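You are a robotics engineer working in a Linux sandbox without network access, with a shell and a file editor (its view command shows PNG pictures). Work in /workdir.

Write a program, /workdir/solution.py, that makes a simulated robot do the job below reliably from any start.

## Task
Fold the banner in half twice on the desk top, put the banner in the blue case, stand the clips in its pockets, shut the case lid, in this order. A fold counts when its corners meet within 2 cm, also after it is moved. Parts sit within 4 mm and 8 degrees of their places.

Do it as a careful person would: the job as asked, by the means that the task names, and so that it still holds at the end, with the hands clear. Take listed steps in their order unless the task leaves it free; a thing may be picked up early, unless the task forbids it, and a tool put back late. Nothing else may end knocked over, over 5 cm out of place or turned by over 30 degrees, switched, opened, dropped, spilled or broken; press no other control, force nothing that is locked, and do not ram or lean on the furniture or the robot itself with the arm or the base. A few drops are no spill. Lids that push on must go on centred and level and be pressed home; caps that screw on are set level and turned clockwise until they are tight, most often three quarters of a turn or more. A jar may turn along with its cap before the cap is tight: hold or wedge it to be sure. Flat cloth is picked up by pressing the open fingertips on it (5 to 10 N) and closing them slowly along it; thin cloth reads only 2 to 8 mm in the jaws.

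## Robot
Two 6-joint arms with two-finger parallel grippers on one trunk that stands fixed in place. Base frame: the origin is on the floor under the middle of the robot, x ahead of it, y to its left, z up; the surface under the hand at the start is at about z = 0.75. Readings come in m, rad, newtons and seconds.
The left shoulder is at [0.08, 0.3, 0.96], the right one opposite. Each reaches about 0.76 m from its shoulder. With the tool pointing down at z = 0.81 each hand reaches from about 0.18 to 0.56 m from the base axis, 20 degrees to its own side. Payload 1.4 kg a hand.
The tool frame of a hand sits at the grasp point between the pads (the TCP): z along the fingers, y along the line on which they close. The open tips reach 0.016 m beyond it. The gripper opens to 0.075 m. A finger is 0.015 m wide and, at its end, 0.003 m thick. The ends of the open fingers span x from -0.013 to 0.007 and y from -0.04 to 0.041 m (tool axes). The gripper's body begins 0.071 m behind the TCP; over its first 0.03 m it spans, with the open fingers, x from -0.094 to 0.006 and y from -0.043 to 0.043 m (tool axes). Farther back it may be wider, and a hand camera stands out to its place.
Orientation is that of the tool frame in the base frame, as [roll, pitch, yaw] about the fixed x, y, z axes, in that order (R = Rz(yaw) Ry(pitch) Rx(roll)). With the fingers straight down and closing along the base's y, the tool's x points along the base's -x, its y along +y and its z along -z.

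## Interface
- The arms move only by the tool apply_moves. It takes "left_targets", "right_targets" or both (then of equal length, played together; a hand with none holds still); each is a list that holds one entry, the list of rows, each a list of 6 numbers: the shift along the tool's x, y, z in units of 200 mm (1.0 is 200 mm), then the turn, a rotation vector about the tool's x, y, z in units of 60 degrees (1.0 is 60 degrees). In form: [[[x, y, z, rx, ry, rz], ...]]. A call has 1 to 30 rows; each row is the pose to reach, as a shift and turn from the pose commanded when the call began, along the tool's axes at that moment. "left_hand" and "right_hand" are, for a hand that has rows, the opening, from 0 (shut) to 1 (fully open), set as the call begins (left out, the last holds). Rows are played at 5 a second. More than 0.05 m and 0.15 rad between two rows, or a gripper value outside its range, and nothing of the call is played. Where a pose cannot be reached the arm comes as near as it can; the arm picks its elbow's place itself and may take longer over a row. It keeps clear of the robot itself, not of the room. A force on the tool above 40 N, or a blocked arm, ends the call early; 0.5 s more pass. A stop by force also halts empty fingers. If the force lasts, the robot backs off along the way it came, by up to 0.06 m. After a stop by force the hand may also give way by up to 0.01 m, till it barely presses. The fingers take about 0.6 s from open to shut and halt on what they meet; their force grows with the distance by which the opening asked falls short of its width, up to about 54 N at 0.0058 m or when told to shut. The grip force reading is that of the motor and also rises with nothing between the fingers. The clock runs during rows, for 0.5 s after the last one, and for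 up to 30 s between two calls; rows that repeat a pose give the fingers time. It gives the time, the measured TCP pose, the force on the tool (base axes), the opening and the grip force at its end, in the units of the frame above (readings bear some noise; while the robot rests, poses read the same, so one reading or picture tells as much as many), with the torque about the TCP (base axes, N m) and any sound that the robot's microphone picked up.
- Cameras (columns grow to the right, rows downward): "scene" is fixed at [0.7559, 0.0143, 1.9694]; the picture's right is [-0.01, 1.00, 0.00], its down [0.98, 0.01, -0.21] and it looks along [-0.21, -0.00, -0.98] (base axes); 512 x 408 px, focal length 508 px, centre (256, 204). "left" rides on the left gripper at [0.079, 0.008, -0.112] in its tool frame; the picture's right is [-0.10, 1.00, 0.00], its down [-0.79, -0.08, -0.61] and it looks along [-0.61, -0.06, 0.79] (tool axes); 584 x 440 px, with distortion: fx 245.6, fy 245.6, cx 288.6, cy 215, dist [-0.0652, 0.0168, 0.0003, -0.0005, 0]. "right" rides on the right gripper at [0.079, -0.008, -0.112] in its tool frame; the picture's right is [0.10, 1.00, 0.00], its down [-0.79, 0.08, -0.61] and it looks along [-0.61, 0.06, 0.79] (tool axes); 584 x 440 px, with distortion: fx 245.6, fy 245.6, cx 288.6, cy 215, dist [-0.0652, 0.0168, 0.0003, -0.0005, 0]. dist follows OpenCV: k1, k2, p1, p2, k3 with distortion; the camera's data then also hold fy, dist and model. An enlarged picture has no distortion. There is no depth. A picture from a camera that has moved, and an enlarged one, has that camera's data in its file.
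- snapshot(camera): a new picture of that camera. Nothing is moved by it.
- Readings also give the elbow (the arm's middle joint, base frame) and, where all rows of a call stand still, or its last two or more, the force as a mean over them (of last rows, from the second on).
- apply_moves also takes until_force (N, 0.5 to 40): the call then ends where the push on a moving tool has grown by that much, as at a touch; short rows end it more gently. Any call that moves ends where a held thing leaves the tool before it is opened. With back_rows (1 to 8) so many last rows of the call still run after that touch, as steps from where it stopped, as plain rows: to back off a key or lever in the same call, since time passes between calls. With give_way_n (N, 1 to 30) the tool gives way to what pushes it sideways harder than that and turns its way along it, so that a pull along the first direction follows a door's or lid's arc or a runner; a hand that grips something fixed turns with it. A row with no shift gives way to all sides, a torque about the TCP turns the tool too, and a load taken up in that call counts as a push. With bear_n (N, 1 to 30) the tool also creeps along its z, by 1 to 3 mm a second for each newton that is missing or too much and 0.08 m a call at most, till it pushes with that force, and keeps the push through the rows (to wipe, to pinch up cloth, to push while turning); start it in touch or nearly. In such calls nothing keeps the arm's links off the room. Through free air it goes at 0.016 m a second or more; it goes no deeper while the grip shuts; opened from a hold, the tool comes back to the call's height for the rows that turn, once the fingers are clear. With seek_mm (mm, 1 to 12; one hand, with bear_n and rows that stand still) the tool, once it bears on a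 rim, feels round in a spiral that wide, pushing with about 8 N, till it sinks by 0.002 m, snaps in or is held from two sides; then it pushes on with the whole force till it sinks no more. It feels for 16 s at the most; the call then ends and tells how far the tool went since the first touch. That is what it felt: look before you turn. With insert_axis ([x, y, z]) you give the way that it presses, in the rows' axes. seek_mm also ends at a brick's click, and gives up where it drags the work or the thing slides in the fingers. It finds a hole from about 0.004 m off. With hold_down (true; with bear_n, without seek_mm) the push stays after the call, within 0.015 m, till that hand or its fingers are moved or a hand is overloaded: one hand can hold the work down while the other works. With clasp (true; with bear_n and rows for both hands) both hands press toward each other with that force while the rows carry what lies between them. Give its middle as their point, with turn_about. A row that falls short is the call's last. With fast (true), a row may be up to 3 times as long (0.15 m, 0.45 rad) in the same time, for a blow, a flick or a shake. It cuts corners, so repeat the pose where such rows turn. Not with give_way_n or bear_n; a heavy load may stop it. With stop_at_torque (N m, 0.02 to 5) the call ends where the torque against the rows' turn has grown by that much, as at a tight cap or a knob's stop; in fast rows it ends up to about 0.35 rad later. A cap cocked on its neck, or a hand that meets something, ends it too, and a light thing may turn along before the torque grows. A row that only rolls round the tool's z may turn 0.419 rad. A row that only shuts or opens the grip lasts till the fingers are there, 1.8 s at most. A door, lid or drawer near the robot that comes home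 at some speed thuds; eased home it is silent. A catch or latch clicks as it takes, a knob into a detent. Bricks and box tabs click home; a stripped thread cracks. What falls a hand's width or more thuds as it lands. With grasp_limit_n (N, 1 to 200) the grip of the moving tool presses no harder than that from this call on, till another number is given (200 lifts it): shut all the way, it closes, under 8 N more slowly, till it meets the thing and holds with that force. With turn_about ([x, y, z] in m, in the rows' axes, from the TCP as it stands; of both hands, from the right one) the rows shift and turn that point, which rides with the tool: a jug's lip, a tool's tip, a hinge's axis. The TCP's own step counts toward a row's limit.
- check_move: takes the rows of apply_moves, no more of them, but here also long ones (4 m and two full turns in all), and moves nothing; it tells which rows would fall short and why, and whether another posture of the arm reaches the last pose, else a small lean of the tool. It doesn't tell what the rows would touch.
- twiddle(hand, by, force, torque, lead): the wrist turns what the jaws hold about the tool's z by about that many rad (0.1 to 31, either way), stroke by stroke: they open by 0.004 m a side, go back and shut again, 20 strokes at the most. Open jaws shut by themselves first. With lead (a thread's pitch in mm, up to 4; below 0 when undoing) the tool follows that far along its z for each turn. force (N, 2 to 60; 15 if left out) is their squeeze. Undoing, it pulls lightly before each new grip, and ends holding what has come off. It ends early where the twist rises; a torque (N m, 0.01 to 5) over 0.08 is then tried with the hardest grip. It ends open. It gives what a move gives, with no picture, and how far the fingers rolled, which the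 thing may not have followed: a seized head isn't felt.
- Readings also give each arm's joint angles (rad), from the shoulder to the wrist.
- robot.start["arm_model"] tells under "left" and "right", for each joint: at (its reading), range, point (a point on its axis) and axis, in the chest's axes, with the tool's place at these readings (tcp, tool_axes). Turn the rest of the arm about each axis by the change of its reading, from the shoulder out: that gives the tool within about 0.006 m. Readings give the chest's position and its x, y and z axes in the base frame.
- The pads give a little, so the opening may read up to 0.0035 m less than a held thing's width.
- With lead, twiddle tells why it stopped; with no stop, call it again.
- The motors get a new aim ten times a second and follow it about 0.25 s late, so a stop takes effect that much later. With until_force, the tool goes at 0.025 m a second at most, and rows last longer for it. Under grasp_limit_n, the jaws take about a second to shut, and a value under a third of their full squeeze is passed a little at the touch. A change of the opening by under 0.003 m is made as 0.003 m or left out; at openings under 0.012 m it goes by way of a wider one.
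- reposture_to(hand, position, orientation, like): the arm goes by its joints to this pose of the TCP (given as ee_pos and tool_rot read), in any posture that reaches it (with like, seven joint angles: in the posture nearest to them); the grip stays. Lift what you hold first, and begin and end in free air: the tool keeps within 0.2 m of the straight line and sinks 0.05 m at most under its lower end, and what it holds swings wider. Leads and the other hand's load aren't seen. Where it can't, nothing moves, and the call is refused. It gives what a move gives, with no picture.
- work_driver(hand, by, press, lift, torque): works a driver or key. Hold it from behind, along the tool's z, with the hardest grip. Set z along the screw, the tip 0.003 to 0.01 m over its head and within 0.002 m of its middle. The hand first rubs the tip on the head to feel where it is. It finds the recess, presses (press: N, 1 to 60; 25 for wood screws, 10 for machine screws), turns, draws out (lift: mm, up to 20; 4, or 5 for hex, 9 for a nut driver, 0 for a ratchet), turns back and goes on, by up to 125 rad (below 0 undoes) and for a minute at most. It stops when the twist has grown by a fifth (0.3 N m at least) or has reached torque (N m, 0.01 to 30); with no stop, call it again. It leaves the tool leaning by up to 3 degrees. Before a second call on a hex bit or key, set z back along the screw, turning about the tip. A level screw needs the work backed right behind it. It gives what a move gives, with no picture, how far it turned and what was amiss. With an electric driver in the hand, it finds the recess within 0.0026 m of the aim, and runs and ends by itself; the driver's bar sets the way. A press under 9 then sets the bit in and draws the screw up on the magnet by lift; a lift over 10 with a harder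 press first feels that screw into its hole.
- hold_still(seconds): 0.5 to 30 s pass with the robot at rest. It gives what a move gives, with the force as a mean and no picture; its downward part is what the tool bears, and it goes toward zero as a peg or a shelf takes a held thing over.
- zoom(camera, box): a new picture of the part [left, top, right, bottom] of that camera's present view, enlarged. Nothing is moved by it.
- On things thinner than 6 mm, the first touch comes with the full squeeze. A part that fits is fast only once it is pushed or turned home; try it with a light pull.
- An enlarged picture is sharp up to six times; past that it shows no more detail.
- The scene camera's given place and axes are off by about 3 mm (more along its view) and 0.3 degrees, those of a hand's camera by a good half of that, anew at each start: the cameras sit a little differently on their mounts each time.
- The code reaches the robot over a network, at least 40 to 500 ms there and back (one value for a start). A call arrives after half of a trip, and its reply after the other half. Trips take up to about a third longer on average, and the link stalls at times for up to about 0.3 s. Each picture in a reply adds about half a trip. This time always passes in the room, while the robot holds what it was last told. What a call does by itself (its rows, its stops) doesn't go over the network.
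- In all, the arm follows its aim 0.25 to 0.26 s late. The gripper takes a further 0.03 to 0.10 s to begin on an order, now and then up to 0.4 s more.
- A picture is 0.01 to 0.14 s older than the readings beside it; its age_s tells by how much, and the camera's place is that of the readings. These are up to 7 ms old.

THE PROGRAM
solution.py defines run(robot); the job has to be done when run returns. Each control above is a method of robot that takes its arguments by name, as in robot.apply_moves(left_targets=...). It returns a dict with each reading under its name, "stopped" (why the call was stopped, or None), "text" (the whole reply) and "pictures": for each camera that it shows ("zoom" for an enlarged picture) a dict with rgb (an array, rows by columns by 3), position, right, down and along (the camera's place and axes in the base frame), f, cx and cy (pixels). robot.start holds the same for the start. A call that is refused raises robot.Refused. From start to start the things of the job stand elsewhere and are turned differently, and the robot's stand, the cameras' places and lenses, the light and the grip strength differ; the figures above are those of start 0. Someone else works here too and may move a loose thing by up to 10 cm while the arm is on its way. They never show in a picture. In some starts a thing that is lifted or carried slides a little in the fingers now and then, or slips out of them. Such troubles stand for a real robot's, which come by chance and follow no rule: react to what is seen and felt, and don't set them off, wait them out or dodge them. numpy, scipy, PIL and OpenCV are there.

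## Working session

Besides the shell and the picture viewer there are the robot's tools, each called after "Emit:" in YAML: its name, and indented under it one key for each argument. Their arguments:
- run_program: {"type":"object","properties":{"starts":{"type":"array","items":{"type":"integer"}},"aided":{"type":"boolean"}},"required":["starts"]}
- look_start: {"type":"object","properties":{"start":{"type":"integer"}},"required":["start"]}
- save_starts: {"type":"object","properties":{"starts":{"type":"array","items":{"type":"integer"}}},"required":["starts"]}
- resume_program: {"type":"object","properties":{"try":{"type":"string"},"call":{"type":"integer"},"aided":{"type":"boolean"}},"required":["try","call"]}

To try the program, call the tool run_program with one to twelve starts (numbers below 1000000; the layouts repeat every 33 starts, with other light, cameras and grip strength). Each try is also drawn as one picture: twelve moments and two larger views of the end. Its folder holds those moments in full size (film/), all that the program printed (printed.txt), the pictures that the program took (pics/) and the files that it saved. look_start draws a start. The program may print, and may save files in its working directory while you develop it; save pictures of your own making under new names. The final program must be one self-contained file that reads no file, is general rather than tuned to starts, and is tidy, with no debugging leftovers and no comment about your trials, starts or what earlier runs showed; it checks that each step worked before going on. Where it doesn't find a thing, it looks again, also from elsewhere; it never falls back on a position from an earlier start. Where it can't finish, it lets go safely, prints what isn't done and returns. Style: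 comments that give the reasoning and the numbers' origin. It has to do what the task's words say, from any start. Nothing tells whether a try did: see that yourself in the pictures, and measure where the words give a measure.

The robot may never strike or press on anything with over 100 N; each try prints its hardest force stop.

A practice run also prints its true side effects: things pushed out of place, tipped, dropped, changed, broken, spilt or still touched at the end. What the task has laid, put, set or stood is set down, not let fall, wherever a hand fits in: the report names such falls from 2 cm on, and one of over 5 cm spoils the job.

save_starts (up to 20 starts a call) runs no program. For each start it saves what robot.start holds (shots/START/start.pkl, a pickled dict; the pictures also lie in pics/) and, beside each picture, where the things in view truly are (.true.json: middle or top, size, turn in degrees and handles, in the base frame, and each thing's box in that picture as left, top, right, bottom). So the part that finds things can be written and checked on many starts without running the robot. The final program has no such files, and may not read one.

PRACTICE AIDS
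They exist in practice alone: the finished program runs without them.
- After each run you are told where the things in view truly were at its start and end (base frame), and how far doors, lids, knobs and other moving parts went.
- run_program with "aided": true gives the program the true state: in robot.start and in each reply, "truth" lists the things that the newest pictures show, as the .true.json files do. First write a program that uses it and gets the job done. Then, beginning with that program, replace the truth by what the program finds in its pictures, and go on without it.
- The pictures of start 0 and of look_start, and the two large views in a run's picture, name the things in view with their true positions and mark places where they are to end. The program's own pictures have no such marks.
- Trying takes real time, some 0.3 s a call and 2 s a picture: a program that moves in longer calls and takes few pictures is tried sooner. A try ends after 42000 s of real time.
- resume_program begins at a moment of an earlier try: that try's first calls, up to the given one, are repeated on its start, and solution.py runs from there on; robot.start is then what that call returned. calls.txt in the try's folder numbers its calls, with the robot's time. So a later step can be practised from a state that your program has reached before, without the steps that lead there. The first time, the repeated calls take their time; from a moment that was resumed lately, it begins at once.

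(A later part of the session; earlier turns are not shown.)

```bash
cd /workdir; sed -n 260,280p src/50_cloth.py; cat src/60_fold.py src/65_stow.py src/48_crew.py dev/e22.py
```

```text
        stopped = self.arms.follow({hand: [station[hand] for station in stations] for hand in HANDS}, speed, **options)
        return not stopped and all(map(self.holds, HANDS))

    def span(self):
        return norm(fingertips(self.arms.pose("left")) - fingertips(self.arms.pose("right")))

    def hang(self, grasp, lane):
        """Lift what both hands hold off the desk, turning the pair to face along the lane. Returns whether they hold."""
        starts = [fingertips(self.arms.aim[hand]) for hand in HANDS]
        middle, slant = (starts[0] + starts[1]) / 2, wrap(bearing(starts[0] - starts[1]) - np.pi / 2)
        goal = at(lane.point(-HANG_BACK, np.mean(list(grasp.lefts.values()))), grasp.drop + 0.06)
        spans = [norm((starts[0] - starts[1])[:2]), grasp.span]
        before = {hand: yawed(-slant) @ self.arms.aim[hand][1] for hand in HANDS}
        stations = []
        for share in np.linspace(0, 1, 7)[1:]:
            # The pair turns before it is high, where the forearms would be in each other's way.
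            turned = min(1.0, 1.5 * share)
            way = Lane((middle + (goal - middle) * share)[:2], slant + (lane.slant - slant) * turned)
            axes = {hand: turn(turn_between(before[hand], grasp.axes[hand]) * turned) @ before[hand] for hand in HANDS}
            lefts = {hand: SIDE[hand] * np.interp(share, [0, 1], spans) / 2 for hand in HANDS}
            stations.append(Grasp(axes, lefts, 0).poses(way, 0, middle[2] - DESK_Z + (goal[2] - middle[2]) * share**0.8))
# ---------------------------------------------------------------------------------------------
# Folding
# ---------------------------------------------------------------------------------------------

OVERDRAW = 0.03  # the folded banner is drawn on by this much once it lies, which pulls it straight


def draping(drop):
    """Ahead and height from the hang till the crease is down. The lower edges graze the desk, so they trail instead of tucking under."""
    return [(-0.05 - OVERDRAW, drop + 0.03), (-0.01 - OVERDRAW, drop - 0.015), (0.5 * drop, 0.45 * drop), (drop - 0.015, 0.025), (drop, 0.012)]


class Folder(Spreader):
    """Each fold: pinch a pleat on its line and lift it, so that both halves hang down alike, then lay them down.

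    The corners are never gripped: they hang free and trail side by side.
    """

    def fold_once(self, sheet):
        """Long side onto long side, with a hand at each end of the crease. Returns the strip if the corners meet, else None."""
        pinches = self.best_pair([sheet.sides(SHORT / 2, sheet.width)], ON_FLAT, PLEAT)
        if pinches and self.pinch(pinches, flat=True):
            grasp = Grasp.of(pinches, (SHORT - ON_FLAT) / 2)
            stations = draping(grasp.drop)
            lanes = self.lanes((LONG, LONG), SHORT / 2, [0.0], (0.07, 0.1, 0.13))
            lane = self.best_lane(grasp, lanes, [stations[-1], stations[0]], lambda lane: 3 * norm(lane.origin - sheet.origin))[0]
            log('plan', [(mm(p.tip.place), round(np.degrees(p.yaw)), p.tilt) for p in pinches], mm(lane.origin))
            if (self.hang(grasp, Lane(lane.point(-0.015), lane.slant)) and (dbg_halves(self, 'hung', lane) or
                    self.shake_out(lane, 0.05, self.beats)) and self.carry([grasp.poses(lane, *station) for station in stations], 0.1)):
                self.release(dict.fromkeys(HANDS, lane.ahead), 0.04)
        self.let_go()
        strip = Sheet(self.look(), 0.0)
        return strip if dbg_fold(self, 1, strip) else None

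    def packet_pinch(self, tip):
        """The right hand's best pinch at the middle of the packet's side, with the packet to the fingers' left, or None."""
        return next((p for p in self.pinch_choices("right", tip, ON_PACKET, SCOOP, 4) if p.closing @ across(heading(p.yaw)) > 0), None)

    def plan_second_fold(self, strip):
        """The pinch at the strip's very middle, the lane to lay it in and the hand's poses there; or None."""
        tip = Tip.side(strip.point(strip.depth / 2 - PLEAT_INSET), strip.ahead)
        pinch = min((p for hand in HANDS for p in self.pinch_choices(hand, tip, ON_FLAT, MIDDLE, 2)), key=lambda p: p.cost, default=None)
        if pinch is None:
            return None

        def poses(lane):
            axes = tool(pinch.yaw + lane.slant + np.pi / 2 - strip.slant, pinch.tilt)
            return [fingertips_at(pinch.hand, at(lane.point(ahead), height), axes) for ahead, height in draping((LONG - ON_FLAT) / 2)]

        def cost(lane):
            path, onward = poses(lane), self.packet_pinch(lane.ends(LONG / 2)[0])
            lacks = [0.03 - self.case.clearance(pinch.hand, path[-1])] + [0.1 * (0.05 - joint_room(pinch.hand, *pose)) for pose in path]
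            return (lane.cost + 200 * np.maximum(lacks, 0).sum() + 3 * np.arccos(-path[-1][1][2, 2])
                    + pinching_cost(onward and [onward]) + 2 * abs(lane.point(LONG / 2)[0] - self.case.place[0]))

        lane = min(self.lanes((SHORT / 2, SHORT / 2), LONG / 2, (-np.pi / 2, -1.3, -1.05), (0.04, 0.08, 0.12)), key=cost)
        log('plan', pinch.hand, mm(tip.place), round(np.degrees(pinch.yaw)), pinch.tilt, mm(lane.origin), round(lane.slant, 2), round(cost(lane), 1))
        return pinch, lane, poses(lane)

    def fold_again(self, strip):
        """One end of the strip onto the other; it is narrow enough to hang straight from one hand.

        Returns the packet if the corners meet, else None.
        """
        arms, plan = self.arms, self.plan_second_fold(strip)
        if plan is None:
            return None
        pinch, lane, path = plan
        hand = pinch.hand
        if self.pinch([pinch], flat=True):
            lifted = fingertips_at(hand, at(pinch.anchor, LONG / 2 + 0.03), arms.aim[hand][1])
            if not (arms.go(hand, lifted, raised(path[0], 0.02), speed=0.12, wait=8) or dbg_single(self, hand, lane) or arms.go(hand, *path, speed=0.1)):
                self.release({hand: lane.ahead}, 0.04)
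        self.let_go()
        packet = Sheet(self.look(), lane.slant)
        return packet if dbg_fold(self, 2, packet) else None
# ---------------------------------------------------------------------------------------------
# Putting the banner in the case
# ---------------------------------------------------------------------------------------------

BAY_X = (DIVIDER_X[1] + CASE_INSIDE) / 2  # the middle of the banner's part of the case


class Stower(Folder):
    """Takes the packet by the middle of a short side, all layers together, and draws it into the case."""

    def stow(self, packet):
        """The packet's lane leads toward the case, with the crease ahead. Returns whether it is in."""
        self.locate_case()
        arms, case = self.arms, self.case
        pinch = self.packet_pinch(packet.ends(packet.depth)[0])
        log('STOW', pinch and (mm(pinch.tip.place), pinch.tilt))
        if pinch is None or not self.pinch([pinch]):
            return False
        dbg_hung(self, 'lifted')
        # Where the fingers are when the packet's middle is at the case's; the pinched loop is shorter by what it stands up.
        rest = LONG / 4 - (pinch.anchor - packet.origin) @ packet.ahead

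        def station(y, height):
            return fingertips_at("right", case.point([BAY_X, y, height]), yawed(case.yaw) @ turn([0.2, 0, 0]) @ tool(0, 0.25))

        start = case.local(at(pinch.anchor, 0))[1]
        path = [station(max(start - 0.04, 0.19), 0.08), station(0.14, 0.095), station(0.08, 0.09), station(0.02, 0.065), station(rest - 0.01, 0.055)]
        if arms.go("right", *path, speed=0.1, wait=1) or not self.holds("right"):
            return False
        dbg_hung(self, 'over')
        arms.go("right", station(rest, CASE_FLOOR + 0.012), speed=0.05)
        self.release({"right": -0.8 * across(heading(case.yaw))})
        self.park()
        return self.stowed()

    def stowed(self):
        """Whether the banner lies within the walls and clear of the pockets."""
        eyes = self.eyes
        self.locate_case()
        low, high = self.case.place - 0.2, self.case.place + [0.2, 0.3]
        view = BannerView(eyes.desk(low, high), low, high, 0.015)
        dbg_view(view, self)
        if not view.found:
            return False
        local = self.case.local(np.column_stack([view.line, np.zeros(len(view.line))]))
        log('STOWED x', mm([local[:, 0].min(), local[:, 0].max()]), 'y', mm([local[:, 1].min(), local[:, 1].max()]))
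        dbg_fold(self, 3, Lane([0, 0], 0))
        return local[:, 0].min() > DIVIDER_X[0] - 0.003 and np.abs(local[:, :2]).max() < CASE_HALF
# ---------------------------------------------------------------------------------------------
# Getting about
# ---------------------------------------------------------------------------------------------

TRAVEL_HEIGHT = 0.14  # of the TCP, clear of the case's walls, the clips and the crumpled banner


def raised(pose, by):
    return pose[0] + UP * by, pose[1]


class Crew:
    """Arms and eyes together: what every step of the job builds on."""

    def __init__(self, arms, eyes):
        self.arms, self.eyes = arms, eyes

    @property
    def case(self):
        return self.eyes.case

    @property
    def edge(self):
        """The desk's near edge, which the case stands a little way behind."""
        return self.eyes.first_case.place[0] - 0.175

    def route(self, hand, goal, height, pace):
        """Rows to a goal: up, round and down, drawn back toward the robot as far as the open lid requires."""
        start = self.arms.aim[hand]

        def aloft(pose, back):
            point = np.append(pose[0][:2], max(pose[0][2], DESK_Z + height))
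            if back == 0:
                return within_reach(hand, (point, pose[1]))
            out = point[:2] - ARM_ROOT[hand]
            point[:2] -= unit(out) * np.clip(norm(out) - 0.28, 0, back)
            return upright(hand, point, yaw_of(pose[1]))

        def leg(a, b, speed, between=blend):
            count = int(np.ceil(stride(a, b) / (ROW_TIME * min(speed, pace)) - 0.01))
            return [within_reach(hand, between(a, b, step / count)) for step in range(1, count + 1)]

        best, most = None, -np.inf
        enough = min(0.035, *(self.case.clearance(hand, pose, walls=False) - 0.003 for pose in (start, goal)))
        for back in (0, 0.06, 0.12, 0.2, 0.3):
            corners = [start, aloft(start, 0), aloft(start, back), aloft(goal, back), aloft(goal, 0), goal]
            # The arm trails its rows and so cuts corners, which matters most on the way up and down.
            rows = leg(*corners[0:2], 0.22) + leg(*corners[1:3], 0.3)
            rows += leg(*corners[2:4], 0.42, lambda a, b, share: swung(hand, a, b, share))
            rows += leg(*corners[3:5], 0.3) + leg(*corners[4:6], 0.18) + [within_reach(hand, goal)]
            room = min(self.case.clearance(hand, pose, walls=False) for pose in rows)
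            if room > most:
                best, most = rows, room
            if room >= enough:
                break
        if most < 0.015: log('TIGHT ROUTE', hand, round(most, 3), round(enough, 3))
        return best

    def travel(self, goals, gaps=None, height=TRAVEL_HEIGHT, wait=0, pace=0.5):
        rows = {hand: self.route(hand, goal, height, pace) for hand, goal in goals.items()}
        return self.arms.play(self.in_turn(rows) if len(rows) == 2 else rows, gaps, wait)

    def in_turn(self, rows):
        """Both hands' rows, with one hand setting off later if the arms would otherwise meet on the way."""
        def room(rows):
            count = max(map(len, rows.values()))
            return min(between_arms({hand: poses[min(k, len(poses) - 1)] for hand, poses in rows.items()}) for k in range(count))

        orders = [{**rows, hand: [self.arms.aim[hand]] * delay + rows[hand]} for delay in (0, 3, 6, 12, 24) for hand in HANDS]
        return max(orders, key=lambda order: round(min(room(order), ARM_ROOM + 0.01), 2))

    def park(self, hands=HANDS):
        """Draw the hands back; should that be stopped, they go one by one."""
        for group in [hands] + [[hand] for hand in 2 * tuple(hands)]:
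            away = {hand: PARKED[hand] for hand in group if stride(self.arms.aim[hand], PARKED[hand]) > 0.01}
            if away:
                self.travel(away)
        for hand in hands:
            if stride(self.arms.aim[hand], PARKED[hand]) > 0.01:
                raise Trouble(f"the {hand} arm is blocked")
            self.arms.regain(hand)

    def other_views(self):
        """Pictures of the desk from the hands, for what the scene camera doesn't show. They start and end parked."""
        for hand, ys in (("left", (0.55, 0.25)), ("right", (-0.4, -0.1))):
            for y in ys:
                self.arms.go(hand, looking_pose(hand, at([0.25, y], 0.28), at([0.48, y], 0)), speed=0.3, wait=1)
                camera = self.eyes.from_hand(hand)
                self.arms.go(hand, PARKED[hand], speed=0.3)
                yield camera

    def locate_case(self):
        """Find the case: where it was, else anywhere, else with the hands' cameras."""
        eyes = self.eyes
        if self.case and eyes.check_case(self.case):
            return
        if not (eyes.find_case(eyes.scene()) or any(map(eyes.find_case, self.other_views()))):
            raise Trouble("the open case is not to be seen")
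def dbg_kind(s,tips,view):
    k=s.kind
    if not k or norm(tips[0].place-tips[1].place)<LONG-0.045 or view.area<.8*LONG*SHORT: return None
    sh=Sheet(view,0.0); off=(0.06,0.035)[k-1]
    T=[sh.ends(0,side*(sh.width/2-off))[1] for side in (1,-1)]
    pair=s.best_pair([T],*((ON_FLAT,PLEAT),(ON_TIP,(0.0,0.3,3.0)))[k-1])
    log('KIND',k,bool(pair))
    if pair: s.least_long=0.1
    return pair
def chisel(s,sheet,t):
    a=s.arms; mid=sheet.point(SHORT/2); out=unit(t.place-mid); hand='left' if (t.place-mid)@sheet.left>0 else 'right'; oth=OTHER[hand]
    lack=sheet.view.lack(t.place); start=t.place-out*min(2*lack+0.025,0.11); end=t.place+0.005*out
    o=outward(hand,end); yaw=o+np.clip(wrap(bearing(out)-o),-1.7,1.7); tilt=0.5*max(0,np.cos(yaw-bearing(out)))
    P=lambda p,z:fingertips_at(hand,at(p,z),tool(yaw,0.5,bearing(out)) if out[0]>0 else tool(o,0.25,bearing(out)))
    for back in (0,0.04,0.08,0.12,None):
        if back is None: log('no chisel'); return
        h=mid-back*out; H=lambda z:fingertips_at(oth,at(h,z),tool(outward(oth,h)))
        if all(between_arms({hand:P(p,z),oth:H(z)})>ARM_ROOM and s.case.clearance(hand,P(p,z))>0.008 and joint_room(hand,*P(p,z))>0.05 and off_trunk(hand,P(p,z))>0.005 for p in(start,end) for z in(0,.04)) and joint_room(oth,*H(0))>0.05: break
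    if s.travel({hand:P(start,0.04),oth:H(0.04)},{hand:0,oth:0.05},0.1): return
    a.follow({hand:[P(start,-0.012)],oth:[H(-0.025)]},0.07); a.go(hand,P(end,-0.01),speed=0.06)
    a.follow({hand:[P(end,0.05)],oth:[H(0.05)]},0.12); s.park(); log('chisel',hand,mm(start),mm(end))
def dbg_sheet(s,sheet,again):
    if sheet.view.area<0.8*LONG*SHORT: return sheet
    bad=corner_state(s,sheet,'pass' if again else 'last')
    for name,t,c in bad: shot2(s.eyes,t,f'{s.arms.state["time"]:.0f} {name}')
    if not again and sheet.width>LONG-0.03:
        over=[t for name,t,c in bad if c[2]>.7525 and sheet.view.lack(t.place)<0.05]
        for t in over[:2]: chisel(s,sheet,t)
        if over:
            sheet=Sheet(s.look(),0.0)
            for name,t,c in corner_state(s,sheet,'chiselled'): shot2(s.eyes,t,f'{s.arms.state["time"]:.0f} {name} ch')
    return sheet
def shot2(e,t,tag):
    global log
    keep,log=log,lambda *x:None
    try: shot(e,'scene',at(t.place+0.03*t.inward,0),0.055,tag)
    finally: log=keep
def dbg_view(v,s): save_view(v,f"{s.arms.state['time']:.0f}")
def main(robot):
    CAP[0]=500
    n=which(robot); a,e=begin(robot)
    clips,cloth=ClipHands(a,e),Stower(a,e)
    S=[0,1,2,4,5,6,7,11,13,16,22,24]; k=S.index(n) if n in S else n
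    cloth.kind=k%3; cloth.beats=(0,3)[k%2]; cloth.flat_lane=None
    log('variant',cloth.kind,cloth.beats)
    for attempt in range(4):
        flat=cloth.spread(8,clips.clear_lane)
        if not flat: break
        checkpoint('flat',a,e)
        strip=cloth.fold_once(flat)
        packet=strip and cloth.fold_again(strip)
        if packet and (a.state['time']>350 or k%4==0):
            log('STOW RESULT',cloth.stow(packet)); break
    cloth.let_go()
```

```bash
cd /workdir; cat src/10_motion.py
```

```text
import re
from copy import copy
from functools import lru_cache
from itertools import chain, islice, product

import numpy as np
import cv2
from scipy import ndimage
from scipy.optimize import least_squares
from scipy.spatial.transform import Rotation

# ---------------------------------------------------------------------------------------------
# Geometry of the arms
# ---------------------------------------------------------------------------------------------

HANDS = ("left", "right")
SIDE = {"left": 1.0, "right": -1.0}
OTHER = {"left": "right", "right": "left"}
DESK_Z = 0.75
TIP = 0.016  # the fingertips reach this far beyond the TCP
FULL_GAP = 0.075
ROW_TIME, LONGEST_ROW = 0.2, 0.125
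UP = np.array([0.0, 0.0, 1.0])
POINTING_DOWN = np.diag([-1.0, 1.0, -1.0])

# Link sizes and joint ranges, read off robot.start["arm_model"].
ARM_ROOT = {hand: np.array([0.06, 0.3 * SIDE[hand]]) for hand in HANDS}
SHOULDER_OUT, SHOULDER_Z = 0.02, 0.96
UPPER_ARM, FOREARM, WRIST_LINK, ELBOW_ZERO = 0.264, 0.2523, 0.074, 0.240
WRIST_TO_TCP = np.array([0.0437, 0.0, 0.1664])
JOINT_LOW = np.array([-2.58, -1.536, 0.30, -1.536, -1.536, -2.059])
JOINT_HIGH = np.array([2.58, 2.059, 3.054, 1.536, 1.536, 2.059])
# Where there is a choice the elbow is kept bent: stretched, its friction can read as a force of 40 N on the tool.
ELBOW_BENT = 0.58
MOST_TWIST = 1.92  # of the hand's yaw from the arm's own direction: the last joint's range, less a margin
# Friction stops each joint short of its command; this is four fifths of that angle, so as not to overshoot.
JOINT_DRAG = np.radians([0.25, 1.0, 0.8, 0.6, 0.35, 0.6])
# Spheres (x, y, z, radius in the tool's axes) round wrist, gripper, fingers and camera, sized from pictures.
HAND_SPHERES = np.array([[-0.044, 0, -0.166, 0.045], [-0.044, 0, -0.115, 0.052], [-0.04, 0.035, -0.07, 0.035],
                         [-0.04, -0.035, -0.07, 0.035], [-0.02, 0.035, -0.03, 0.022], [-0.02, -0.035, -0.03, 0.022],
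                         [-0.003, 0.025, 0.004, 0.012], [-0.003, -0.025, 0.004, 0.012], [0.035, 0, -0.125, 0.022],
                         [0.079, 0, -0.112, 0.025]])
# The robot refuses poses that it reckons too near to itself; these margins cover how its reckoning differs from the spheres.
ARM_ROOM, TRUNK_ROOM = 0.02, 0.015


class Trouble(Exception):
    """A step failed in a way that the program cannot mend."""


def unit(v):
    return np.asarray(v, float) / (np.linalg.norm(v) + 1e-12)


def norm(v):
    return float(np.linalg.norm(v))


def wrap(angle, period=2 * np.pi):
    return (angle + period / 2) % period - period / 2


def bearing(v):
    return float(np.arctan2(v[1], v[0]))


def heading(angle):
    return np.array([np.cos(angle), np.sin(angle)])


def across(v):
    """The plane vector v turned a quarter turn to the left."""
    return np.array([-v[1], v[0]])


def at(xy, height):
    """The point this high above the desk."""
    return np.array([xy[0], xy[1], DESK_Z + height])


def turn(rotvec):
    return cv2.Rodrigues(np.asarray(rotvec, float))[0]


def yawed(yaw):
    return turn(UP * yaw)


def turn_between(a, b):
    """Rotation vector, in base axes, that takes orientation a to b."""
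    return Rotation.from_matrix(b @ a.T).as_rotvec()


def tool(yaw, tilt=0.0, toward=None):
    """Fingers down, closing across the direction yaw, then swung out by tilt toward a bearing."""
    toward = yaw if toward is None else toward
    axis = np.array([np.sin(toward), -np.cos(toward), 0.0])
    return turn(axis * tilt) @ turn(UP * yaw) @ POINTING_DOWN


def outward(hand, point):
    """The bearing of a point as seen from the arm's first joint."""
    return bearing(np.asarray(point)[:2] - ARM_ROOT[hand])


def joints_for(hand, position, axes):
    """Inverse kinematics: the six joint angles, and by how far (m) the pose is beyond the stretched arm."""
    wrist = position - axes @ WRIST_TO_TCP
    swing = outward(hand, wrist)
    local = turn(-UP * swing) @ axes
    sideways = np.arcsin(np.clip(local[1, 2], -1, 1))
    pitch = np.arctan2(local[0, 2], local[2, 2]) % (2 * np.pi)
    roll = bearing(((turn([0, pitch, 0]) @ turn([-sideways, 0, 0])).T @ local)[:, 0])
    out = norm(wrist[:2] - ARM_ROOT[hand]) - SHOULDER_OUT - WRIST_LINK * np.sin(pitch)
    up = wrist[2] - SHOULDER_Z - WRIST_LINK * np.cos(pitch)
    span = np.hypot(out, up)
    bend = np.arccos(np.clip((span**2 - UPPER_ARM**2 - FOREARM**2) / (2 * UPPER_ARM * FOREARM), -1, 1))
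    shoulder = np.arctan2(out, up) - np.arctan2(FOREARM * np.sin(bend), UPPER_ARM + FOREARM * np.cos(bend))
    elbow = bend + ELBOW_ZERO
    joints = np.array([swing, shoulder, elbow, wrap(pitch - shoulder - elbow), sideways, roll])
    return joints, max(0.0, span - UPPER_ARM - FOREARM)


def pose_for(hand, joints):
    """Forward kinematics."""
    swing, shoulder, elbow, wrist, sideways, roll = joints
    slopes = np.array([shoulder, shoulder + elbow - ELBOW_ZERO, shoulder + elbow + wrist])
    links = np.array([UPPER_ARM, FOREARM, WRIST_LINK])
    centre = np.append(ARM_ROOT[hand] + heading(swing) * (SHOULDER_OUT + links @ np.sin(slopes)),
                       SHOULDER_Z + links @ np.cos(slopes))
    axes = turn(UP * swing) @ turn([0, slopes[2], 0]) @ turn([-sideways, 0, 0]) @ turn(UP * roll)
    return centre + axes @ WRIST_TO_TCP, axes


def jacobian(hand, joints):
    """Shift and turn of the tool (rows) for each joint (columns)."""
    position, axes = pose_for(hand, joints)
    nudged = [pose_for(hand, joints + 1e-5 * step) for step in np.eye(6)]
    return np.array([np.append(p - position, turn_between(axes, r)) for p, r in nudged]).T / 1e-5


def joint_room(hand, position, axes, elbow=ELBOW_BENT):
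    """How far (rad) the joint nearest to a limit stays from it at this pose; below 0 if out of reach."""
    joints, beyond = joints_for(hand, position, axes)
    return float(min(*(joints - JOINT_LOW), *(JOINT_HIGH - joints), joints[2] - elbow)) - 10 * beyond


def blend(a, b, share):
    return a[0] + (b[0] - a[0]) * share, turn(turn_between(a[1], b[1]) * share) @ a[1]


def stride(a, b):
    """The distance between two poses; as in a row's limits, 3 rad count as a metre."""
    return max(norm(b[0] - a[0]), norm(turn_between(a[1], b[1])) / 3)


def within_reach(hand, pose):
    """The pose, with the fingers swung outward as far as it takes to keep the joints off their limits."""
    point, axes = pose
    pivot = np.append(-across(heading(outward(hand, point))), 0)
    best, most = pose, -np.inf
    for tilt in np.arange(0, 1.2, 0.03):
        leaning = turn(pivot * tilt) @ axes
        room = joint_room(hand, point, leaning, elbow=0)
        if room > 0.05:
            return point, leaning
        if room > most + 0.01:
            best, most = (point, leaning), room
    return best


def swung(hand, a, b, share):
    """A pose between a and b on an arc round the arm's root, on which no joint turns the long way round."""
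    polar = [np.array([outward(hand, p), norm(p[:2] - ARM_ROOT[hand]), p[2]]) for p, _ in (a, b)]
    swing, radius, z = polar[0] + share * (polar[1] - polar[0])
    joints = [joints_for(hand, *pose)[0] for pose in (a, b)]
    axes = pose_for(hand, joints[0] + share * (joints[1] - joints[0]))[1]
    return np.append(ARM_ROOT[hand] + radius * heading(swing), z), axes


def arm_spheres(hand, pose):
    """Middles and radii of spheres that hold the arm from the middle of the upper arm on."""
    point, axes = pose
    swing, shoulder, elbow, wrist = joints_for(hand, point, axes)[0][:4]

    def along(slope):
        return np.append(np.sin(slope) * heading(swing), np.cos(slope))

    joint = np.append(ARM_ROOT[hand] + SHOULDER_OUT * heading(swing), SHOULDER_Z) + UPPER_ARM * along(shoulder)
    forearm = joint + np.outer(np.linspace(0, FOREARM, 5), along(shoulder + elbow - ELBOW_ZERO))
    motor = point - axes @ WRIST_TO_TCP + 0.055 * along(shoulder + elbow + wrist - np.pi / 2)
    middles = np.vstack([forearm, motor, point + HAND_SPHERES[:, :3] @ axes.T, joint - 0.1 * along(shoulder)])
    return middles, np.concatenate([[0.065] + [0.05] * 4, [0.042], HAND_SPHERES[:, 3], [0.045]])


def between_arms(poses):
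    """How far the two arms stay from each other."""
    (left, left_radii), (right, right_radii) = (arm_spheres(hand, poses[hand]) for hand in HANDS)
    return float((np.linalg.norm(left[:, None] - right, axis=-1) - left_radii[:, None] - right_radii).min())


def off_trunk(hand, pose):
    """How far the hand stays from the beam that carries the arms, whose size is that which check_move keeps off."""
    middles, radii = arm_spheres(hand, pose)
    return float((np.linalg.norm(np.maximum(np.abs(middles) - [0.166, 0.44, 0.871], 0), axis=1) - radii).min())


def off_desk(hand, pose):
    """How far the gripper's body and the camera stay above the desk."""
    middles, radii = arm_spheres(hand, pose)
    return float((middles[:, 2] - radii)[radii >= 0.025].min() - DESK_Z)


def yaw_of(axes):
    """The yaw that tool() was given, for a tool that leans by less than a quarter turn."""
    lean = np.cross(axes[:, 2], -UP)
    return bearing(turn(unit(lean) * np.arccos(np.clip(-axes[2, 2], -1, 1))) @ -axes[:, 0])


def upright(hand, point, yaw=None, room=0.15):
    """The pose at a point with the fingers as near to vertical as the reach allows."""
    point, out = np.array(point, float), outward(hand, point)
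    yaw = out if yaw is None else out + np.clip(wrap(yaw - out), -1.8, 1.8)
    poses = [(point, tool(yaw, tilt, out)) for tilt in np.arange(0, 1.6, 0.04)]
    rooms = [min(joint_room(hand, *pose), room) for pose in poses]
    return poses[int(np.argmax(rooms))]


def fingertips(pose):
    return pose[0] + TIP * pose[1][:, 2]


def fingertips_at(hand, point, axes):
    """The pose with the fingertips at a point, its axes turned and swung outward no more than the joints require."""
    out = outward(hand, point)
    twist = wrap(yaw_of(axes) - out)
    axes = yawed(np.clip(twist, -MOST_TWIST, MOST_TWIST) - twist) @ axes
    best, most = None, -np.inf
    for tilt in np.arange(0, 1.6, 0.04):
        leaning = turn(np.append(-across(heading(out)), 0) * tilt) @ axes
        pose = point - TIP * leaning[:, 2], leaning
        room = joint_room(hand, *pose)
        if room > 0.11:
            return pose
        if room > most + 0.01:
            best, most = pose, room
    return best


def both_at(places, axes):
    """Poses for both hands' fingertips at these places, leaning apart as far as the arms need room."""
    pivot = np.append(across(unit((places["left"] - places["right"])[:2])), 0)
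    best, most = None, -np.inf
    for lean in np.arange(0, 0.71, 0.1):
        poses = {hand: fingertips_at(hand, places[hand], turn(pivot * lean * SIDE[hand]) @ axes[hand]) for hand in HANDS}
        room = between_arms(poses)
        if room > ARM_ROOM:
            return poses
        if room > most:
            best, most = poses, room
    return best


class Arms:
    """Moves the hands to true poses in the base frame, making up for the joints' zero errors and friction."""

    def __init__(self, robot):
        self.robot = robot
        self.state = robot.start
        self.zero_error = {hand: np.zeros(6) for hand in HANDS}
        self.sent, self.aim, self.lead = {}, {}, {}
        self.clicks, self.adrift = 0, set()
        for hand in HANDS:
            self.take_reading_as_aim(hand)

    def reading(self, hand):
        axes = Rotation.from_euler("xyz", self.state[hand + "_tool_rot"]).as_matrix()
        return np.array(self.state[hand + "_ee_pos"]), axes

    def joints(self, hand):
        return joints_for(hand, *self.reading(hand))[0] + self.zero_error[hand]

    def pose(self, hand):
        return pose_for(hand, self.joints(hand))

    def gap(self, hand):
        return self.state[hand + "_finger_gap"]

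    def set_zero_error(self, hand, zero_error):
        self.aim[hand] = pose_for(hand, joints_for(hand, *self.aim[hand])[0] + zero_error - self.zero_error[hand])
        self.zero_error[hand] = zero_error

    def take_reading_as_aim(self, hand):
        self.sent[hand], self.aim[hand], self.lead[hand] = self.reading(hand), self.pose(hand), np.zeros(6)

    def regain(self, hand):
        """Rows count from the commanded pose, which is only roughly known after a stop: this sets it anew, in free air."""
        if hand in self.adrift:
            point, axes = self.sent[hand]
            self.state = self.robot.reposture_to(hand=hand, position=point.tolist(), like=list(self.state[hand + "_joint angles"]),
                                                 orientation=Rotation.from_matrix(axes).as_euler("xyz").tolist())
            self.adrift.remove(hand)

    def _commands(self, hand, poses):
        """The poses to ask for: each joint's command leads by its drag in the direction in which it moves."""
        commands, before = [], joints_for(hand, *self.aim[hand])[0]
        for pose in poses:
            joints, lead = joints_for(hand, *pose)[0], self.lead[hand]
            self.lead[hand] = np.clip(lead + 3 * (joints - before), np.minimum(lead, -JOINT_DRAG), np.maximum(lead, JOINT_DRAG))
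            commands.append(pose_for(hand, np.clip(joints + self.lead[hand] - self.zero_error[hand], JOINT_LOW, JOINT_HIGH)))
            before = joints
        return commands

    def _play(self, rows, gaps=None, **options):
        """One call of apply_moves. Returns why it ended early, if it did."""
        commands = {hand: self._commands(hand, poses) for hand, poses in rows.items()}
        for hand, poses in commands.items():
            origin, axes = self.sent[hand]
            options[hand + "_targets"] = [[
                (axes.T @ (p - origin) / 0.2).tolist() + (axes.T @ turn_between(axes, r) / (np.pi / 3)).tolist()
                for p, r in poses]]
            if max(map(stride, [self.sent[hand]] + poses, poses)) > 0.049:
                options["fast"] = True
        for hand, gap in (gaps or {}).items():
            options[hand + "_hand"] = float(np.clip(gap / FULL_GAP, 0, 1))
        self.state = self.robot.apply_moves(**options)
        self.clicks += "click" in self.state["text"]
        stopped = self.state["stopped"]
        if "out of reach" in self.state["text"]:
            stopped = "a row fell short"
        for hand in HANDS if stopped else ():
            # A stop also makes an idle hand's present place its command.
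            self.take_reading_as_aim(hand)
            self.adrift.add(hand)
        for hand in () if stopped else rows:
            self.sent[hand], self.aim[hand] = commands[hand][-1], rows[hand][-1]
        return stopped

    def follow(self, paths, speed=0.2, gaps=None, wait=0, **options):
        """Move the hands in step through their waypoints; speed is in m/s, or a list with one for each leg."""
        legs = len(next(iter(paths.values())))
        rows = {hand: [] for hand in paths}
        for leg, pace in enumerate(np.broadcast_to(speed, legs)):
            ends = {hand: (path[leg - 1] if leg else self.aim[hand], path[leg]) for hand, path in paths.items()}
            count = max(1, int(np.ceil(max(stride(*pair) for pair in ends.values()) / (ROW_TIME * pace))))
            shares = np.arange(1, count + 1) / count
            if leg == legs - 1 and pace > 0.15:
                shares = np.insert(shares, -1, 1 - 0.25 / count)  # a gentle stop, as the wrist trails
            for hand, pair in ends.items():
                rows[hand] += [within_reach(hand, blend(*pair, share)) for share in shares]
        return self.play(rows, gaps, wait, **options)

    def play(self, rows, gaps=None, wait=0, despite=("arm was blocked",), **options):
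        """Any number of rows; a hand that has fewer waits for the other.

        A stop for one of the reasons in despite, which a sticking joint can also set off, is passed over once.
        """
        count = max(map(len, rows.values())) + wait
        steps = {hand: [self.aim[hand]] for hand in rows}
        for index in range(count):
            ends = {hand: (steps[hand][-1], poses[min(index, len(poses) - 1)]) for hand, poses in rows.items()}
            parts = 1 + int(max(stride(*pair) for pair in ends.values()) / LONGEST_ROW)
            for hand, pair in ends.items():
                steps[hand] += [blend(*pair, part / parts) for part in range(1, parts + 1)]
        for first in range(1, len(next(iter(steps.values()))), 30):
            stopped = self._play({hand: poses[first:first + 30] for hand, poses in steps.items()}, gaps, **options)
            row = re.search(r"in row (\d+)", stopped or "")
            if row and any(reason in stopped for reason in despite):
                rest = {hand: poses[min(first + int(row[1]), len(poses)) - 1:] for hand, poses in steps.items()}
                return self.play(rest, gaps, despite=(), **options)
            if stopped:
                return stopped
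        return None

    def go(self, hand, *waypoints, gap=None, **options):
        return self.follow({hand: list(waypoints)}, gaps=None if gap is None else {hand: gap}, **options)

    def grip(self, gaps, **options):
        return self.play({hand: [self.aim[hand]] for hand in gaps}, gaps, **options)

    def settle(self, hands, tolerance=0.001, tries=4):
        """Nudge the joints' commands till the hands, which must be free of contact, rest at their aims."""
        for _ in range(tries):
            off = [hand for hand in hands if stride(self.pose(hand), self.aim[hand]) > tolerance]
            if not off:
                return
            for hand in off:
                miss = joints_for(hand, *self.aim[hand])[0] - self.joints(hand)
                way = np.sign(miss)
                # A joint sticks till its command is a whole drag ahead; what it already has of that counts.
                lead = way * np.maximum(way * (self.lead[hand] + miss), 0.8 * JOINT_DRAG)
                self.lead[hand] = np.where(np.abs(miss) > 0.001, lead, self.lead[hand])
            self.play({hand: [self.aim[hand]] for hand in off})
```

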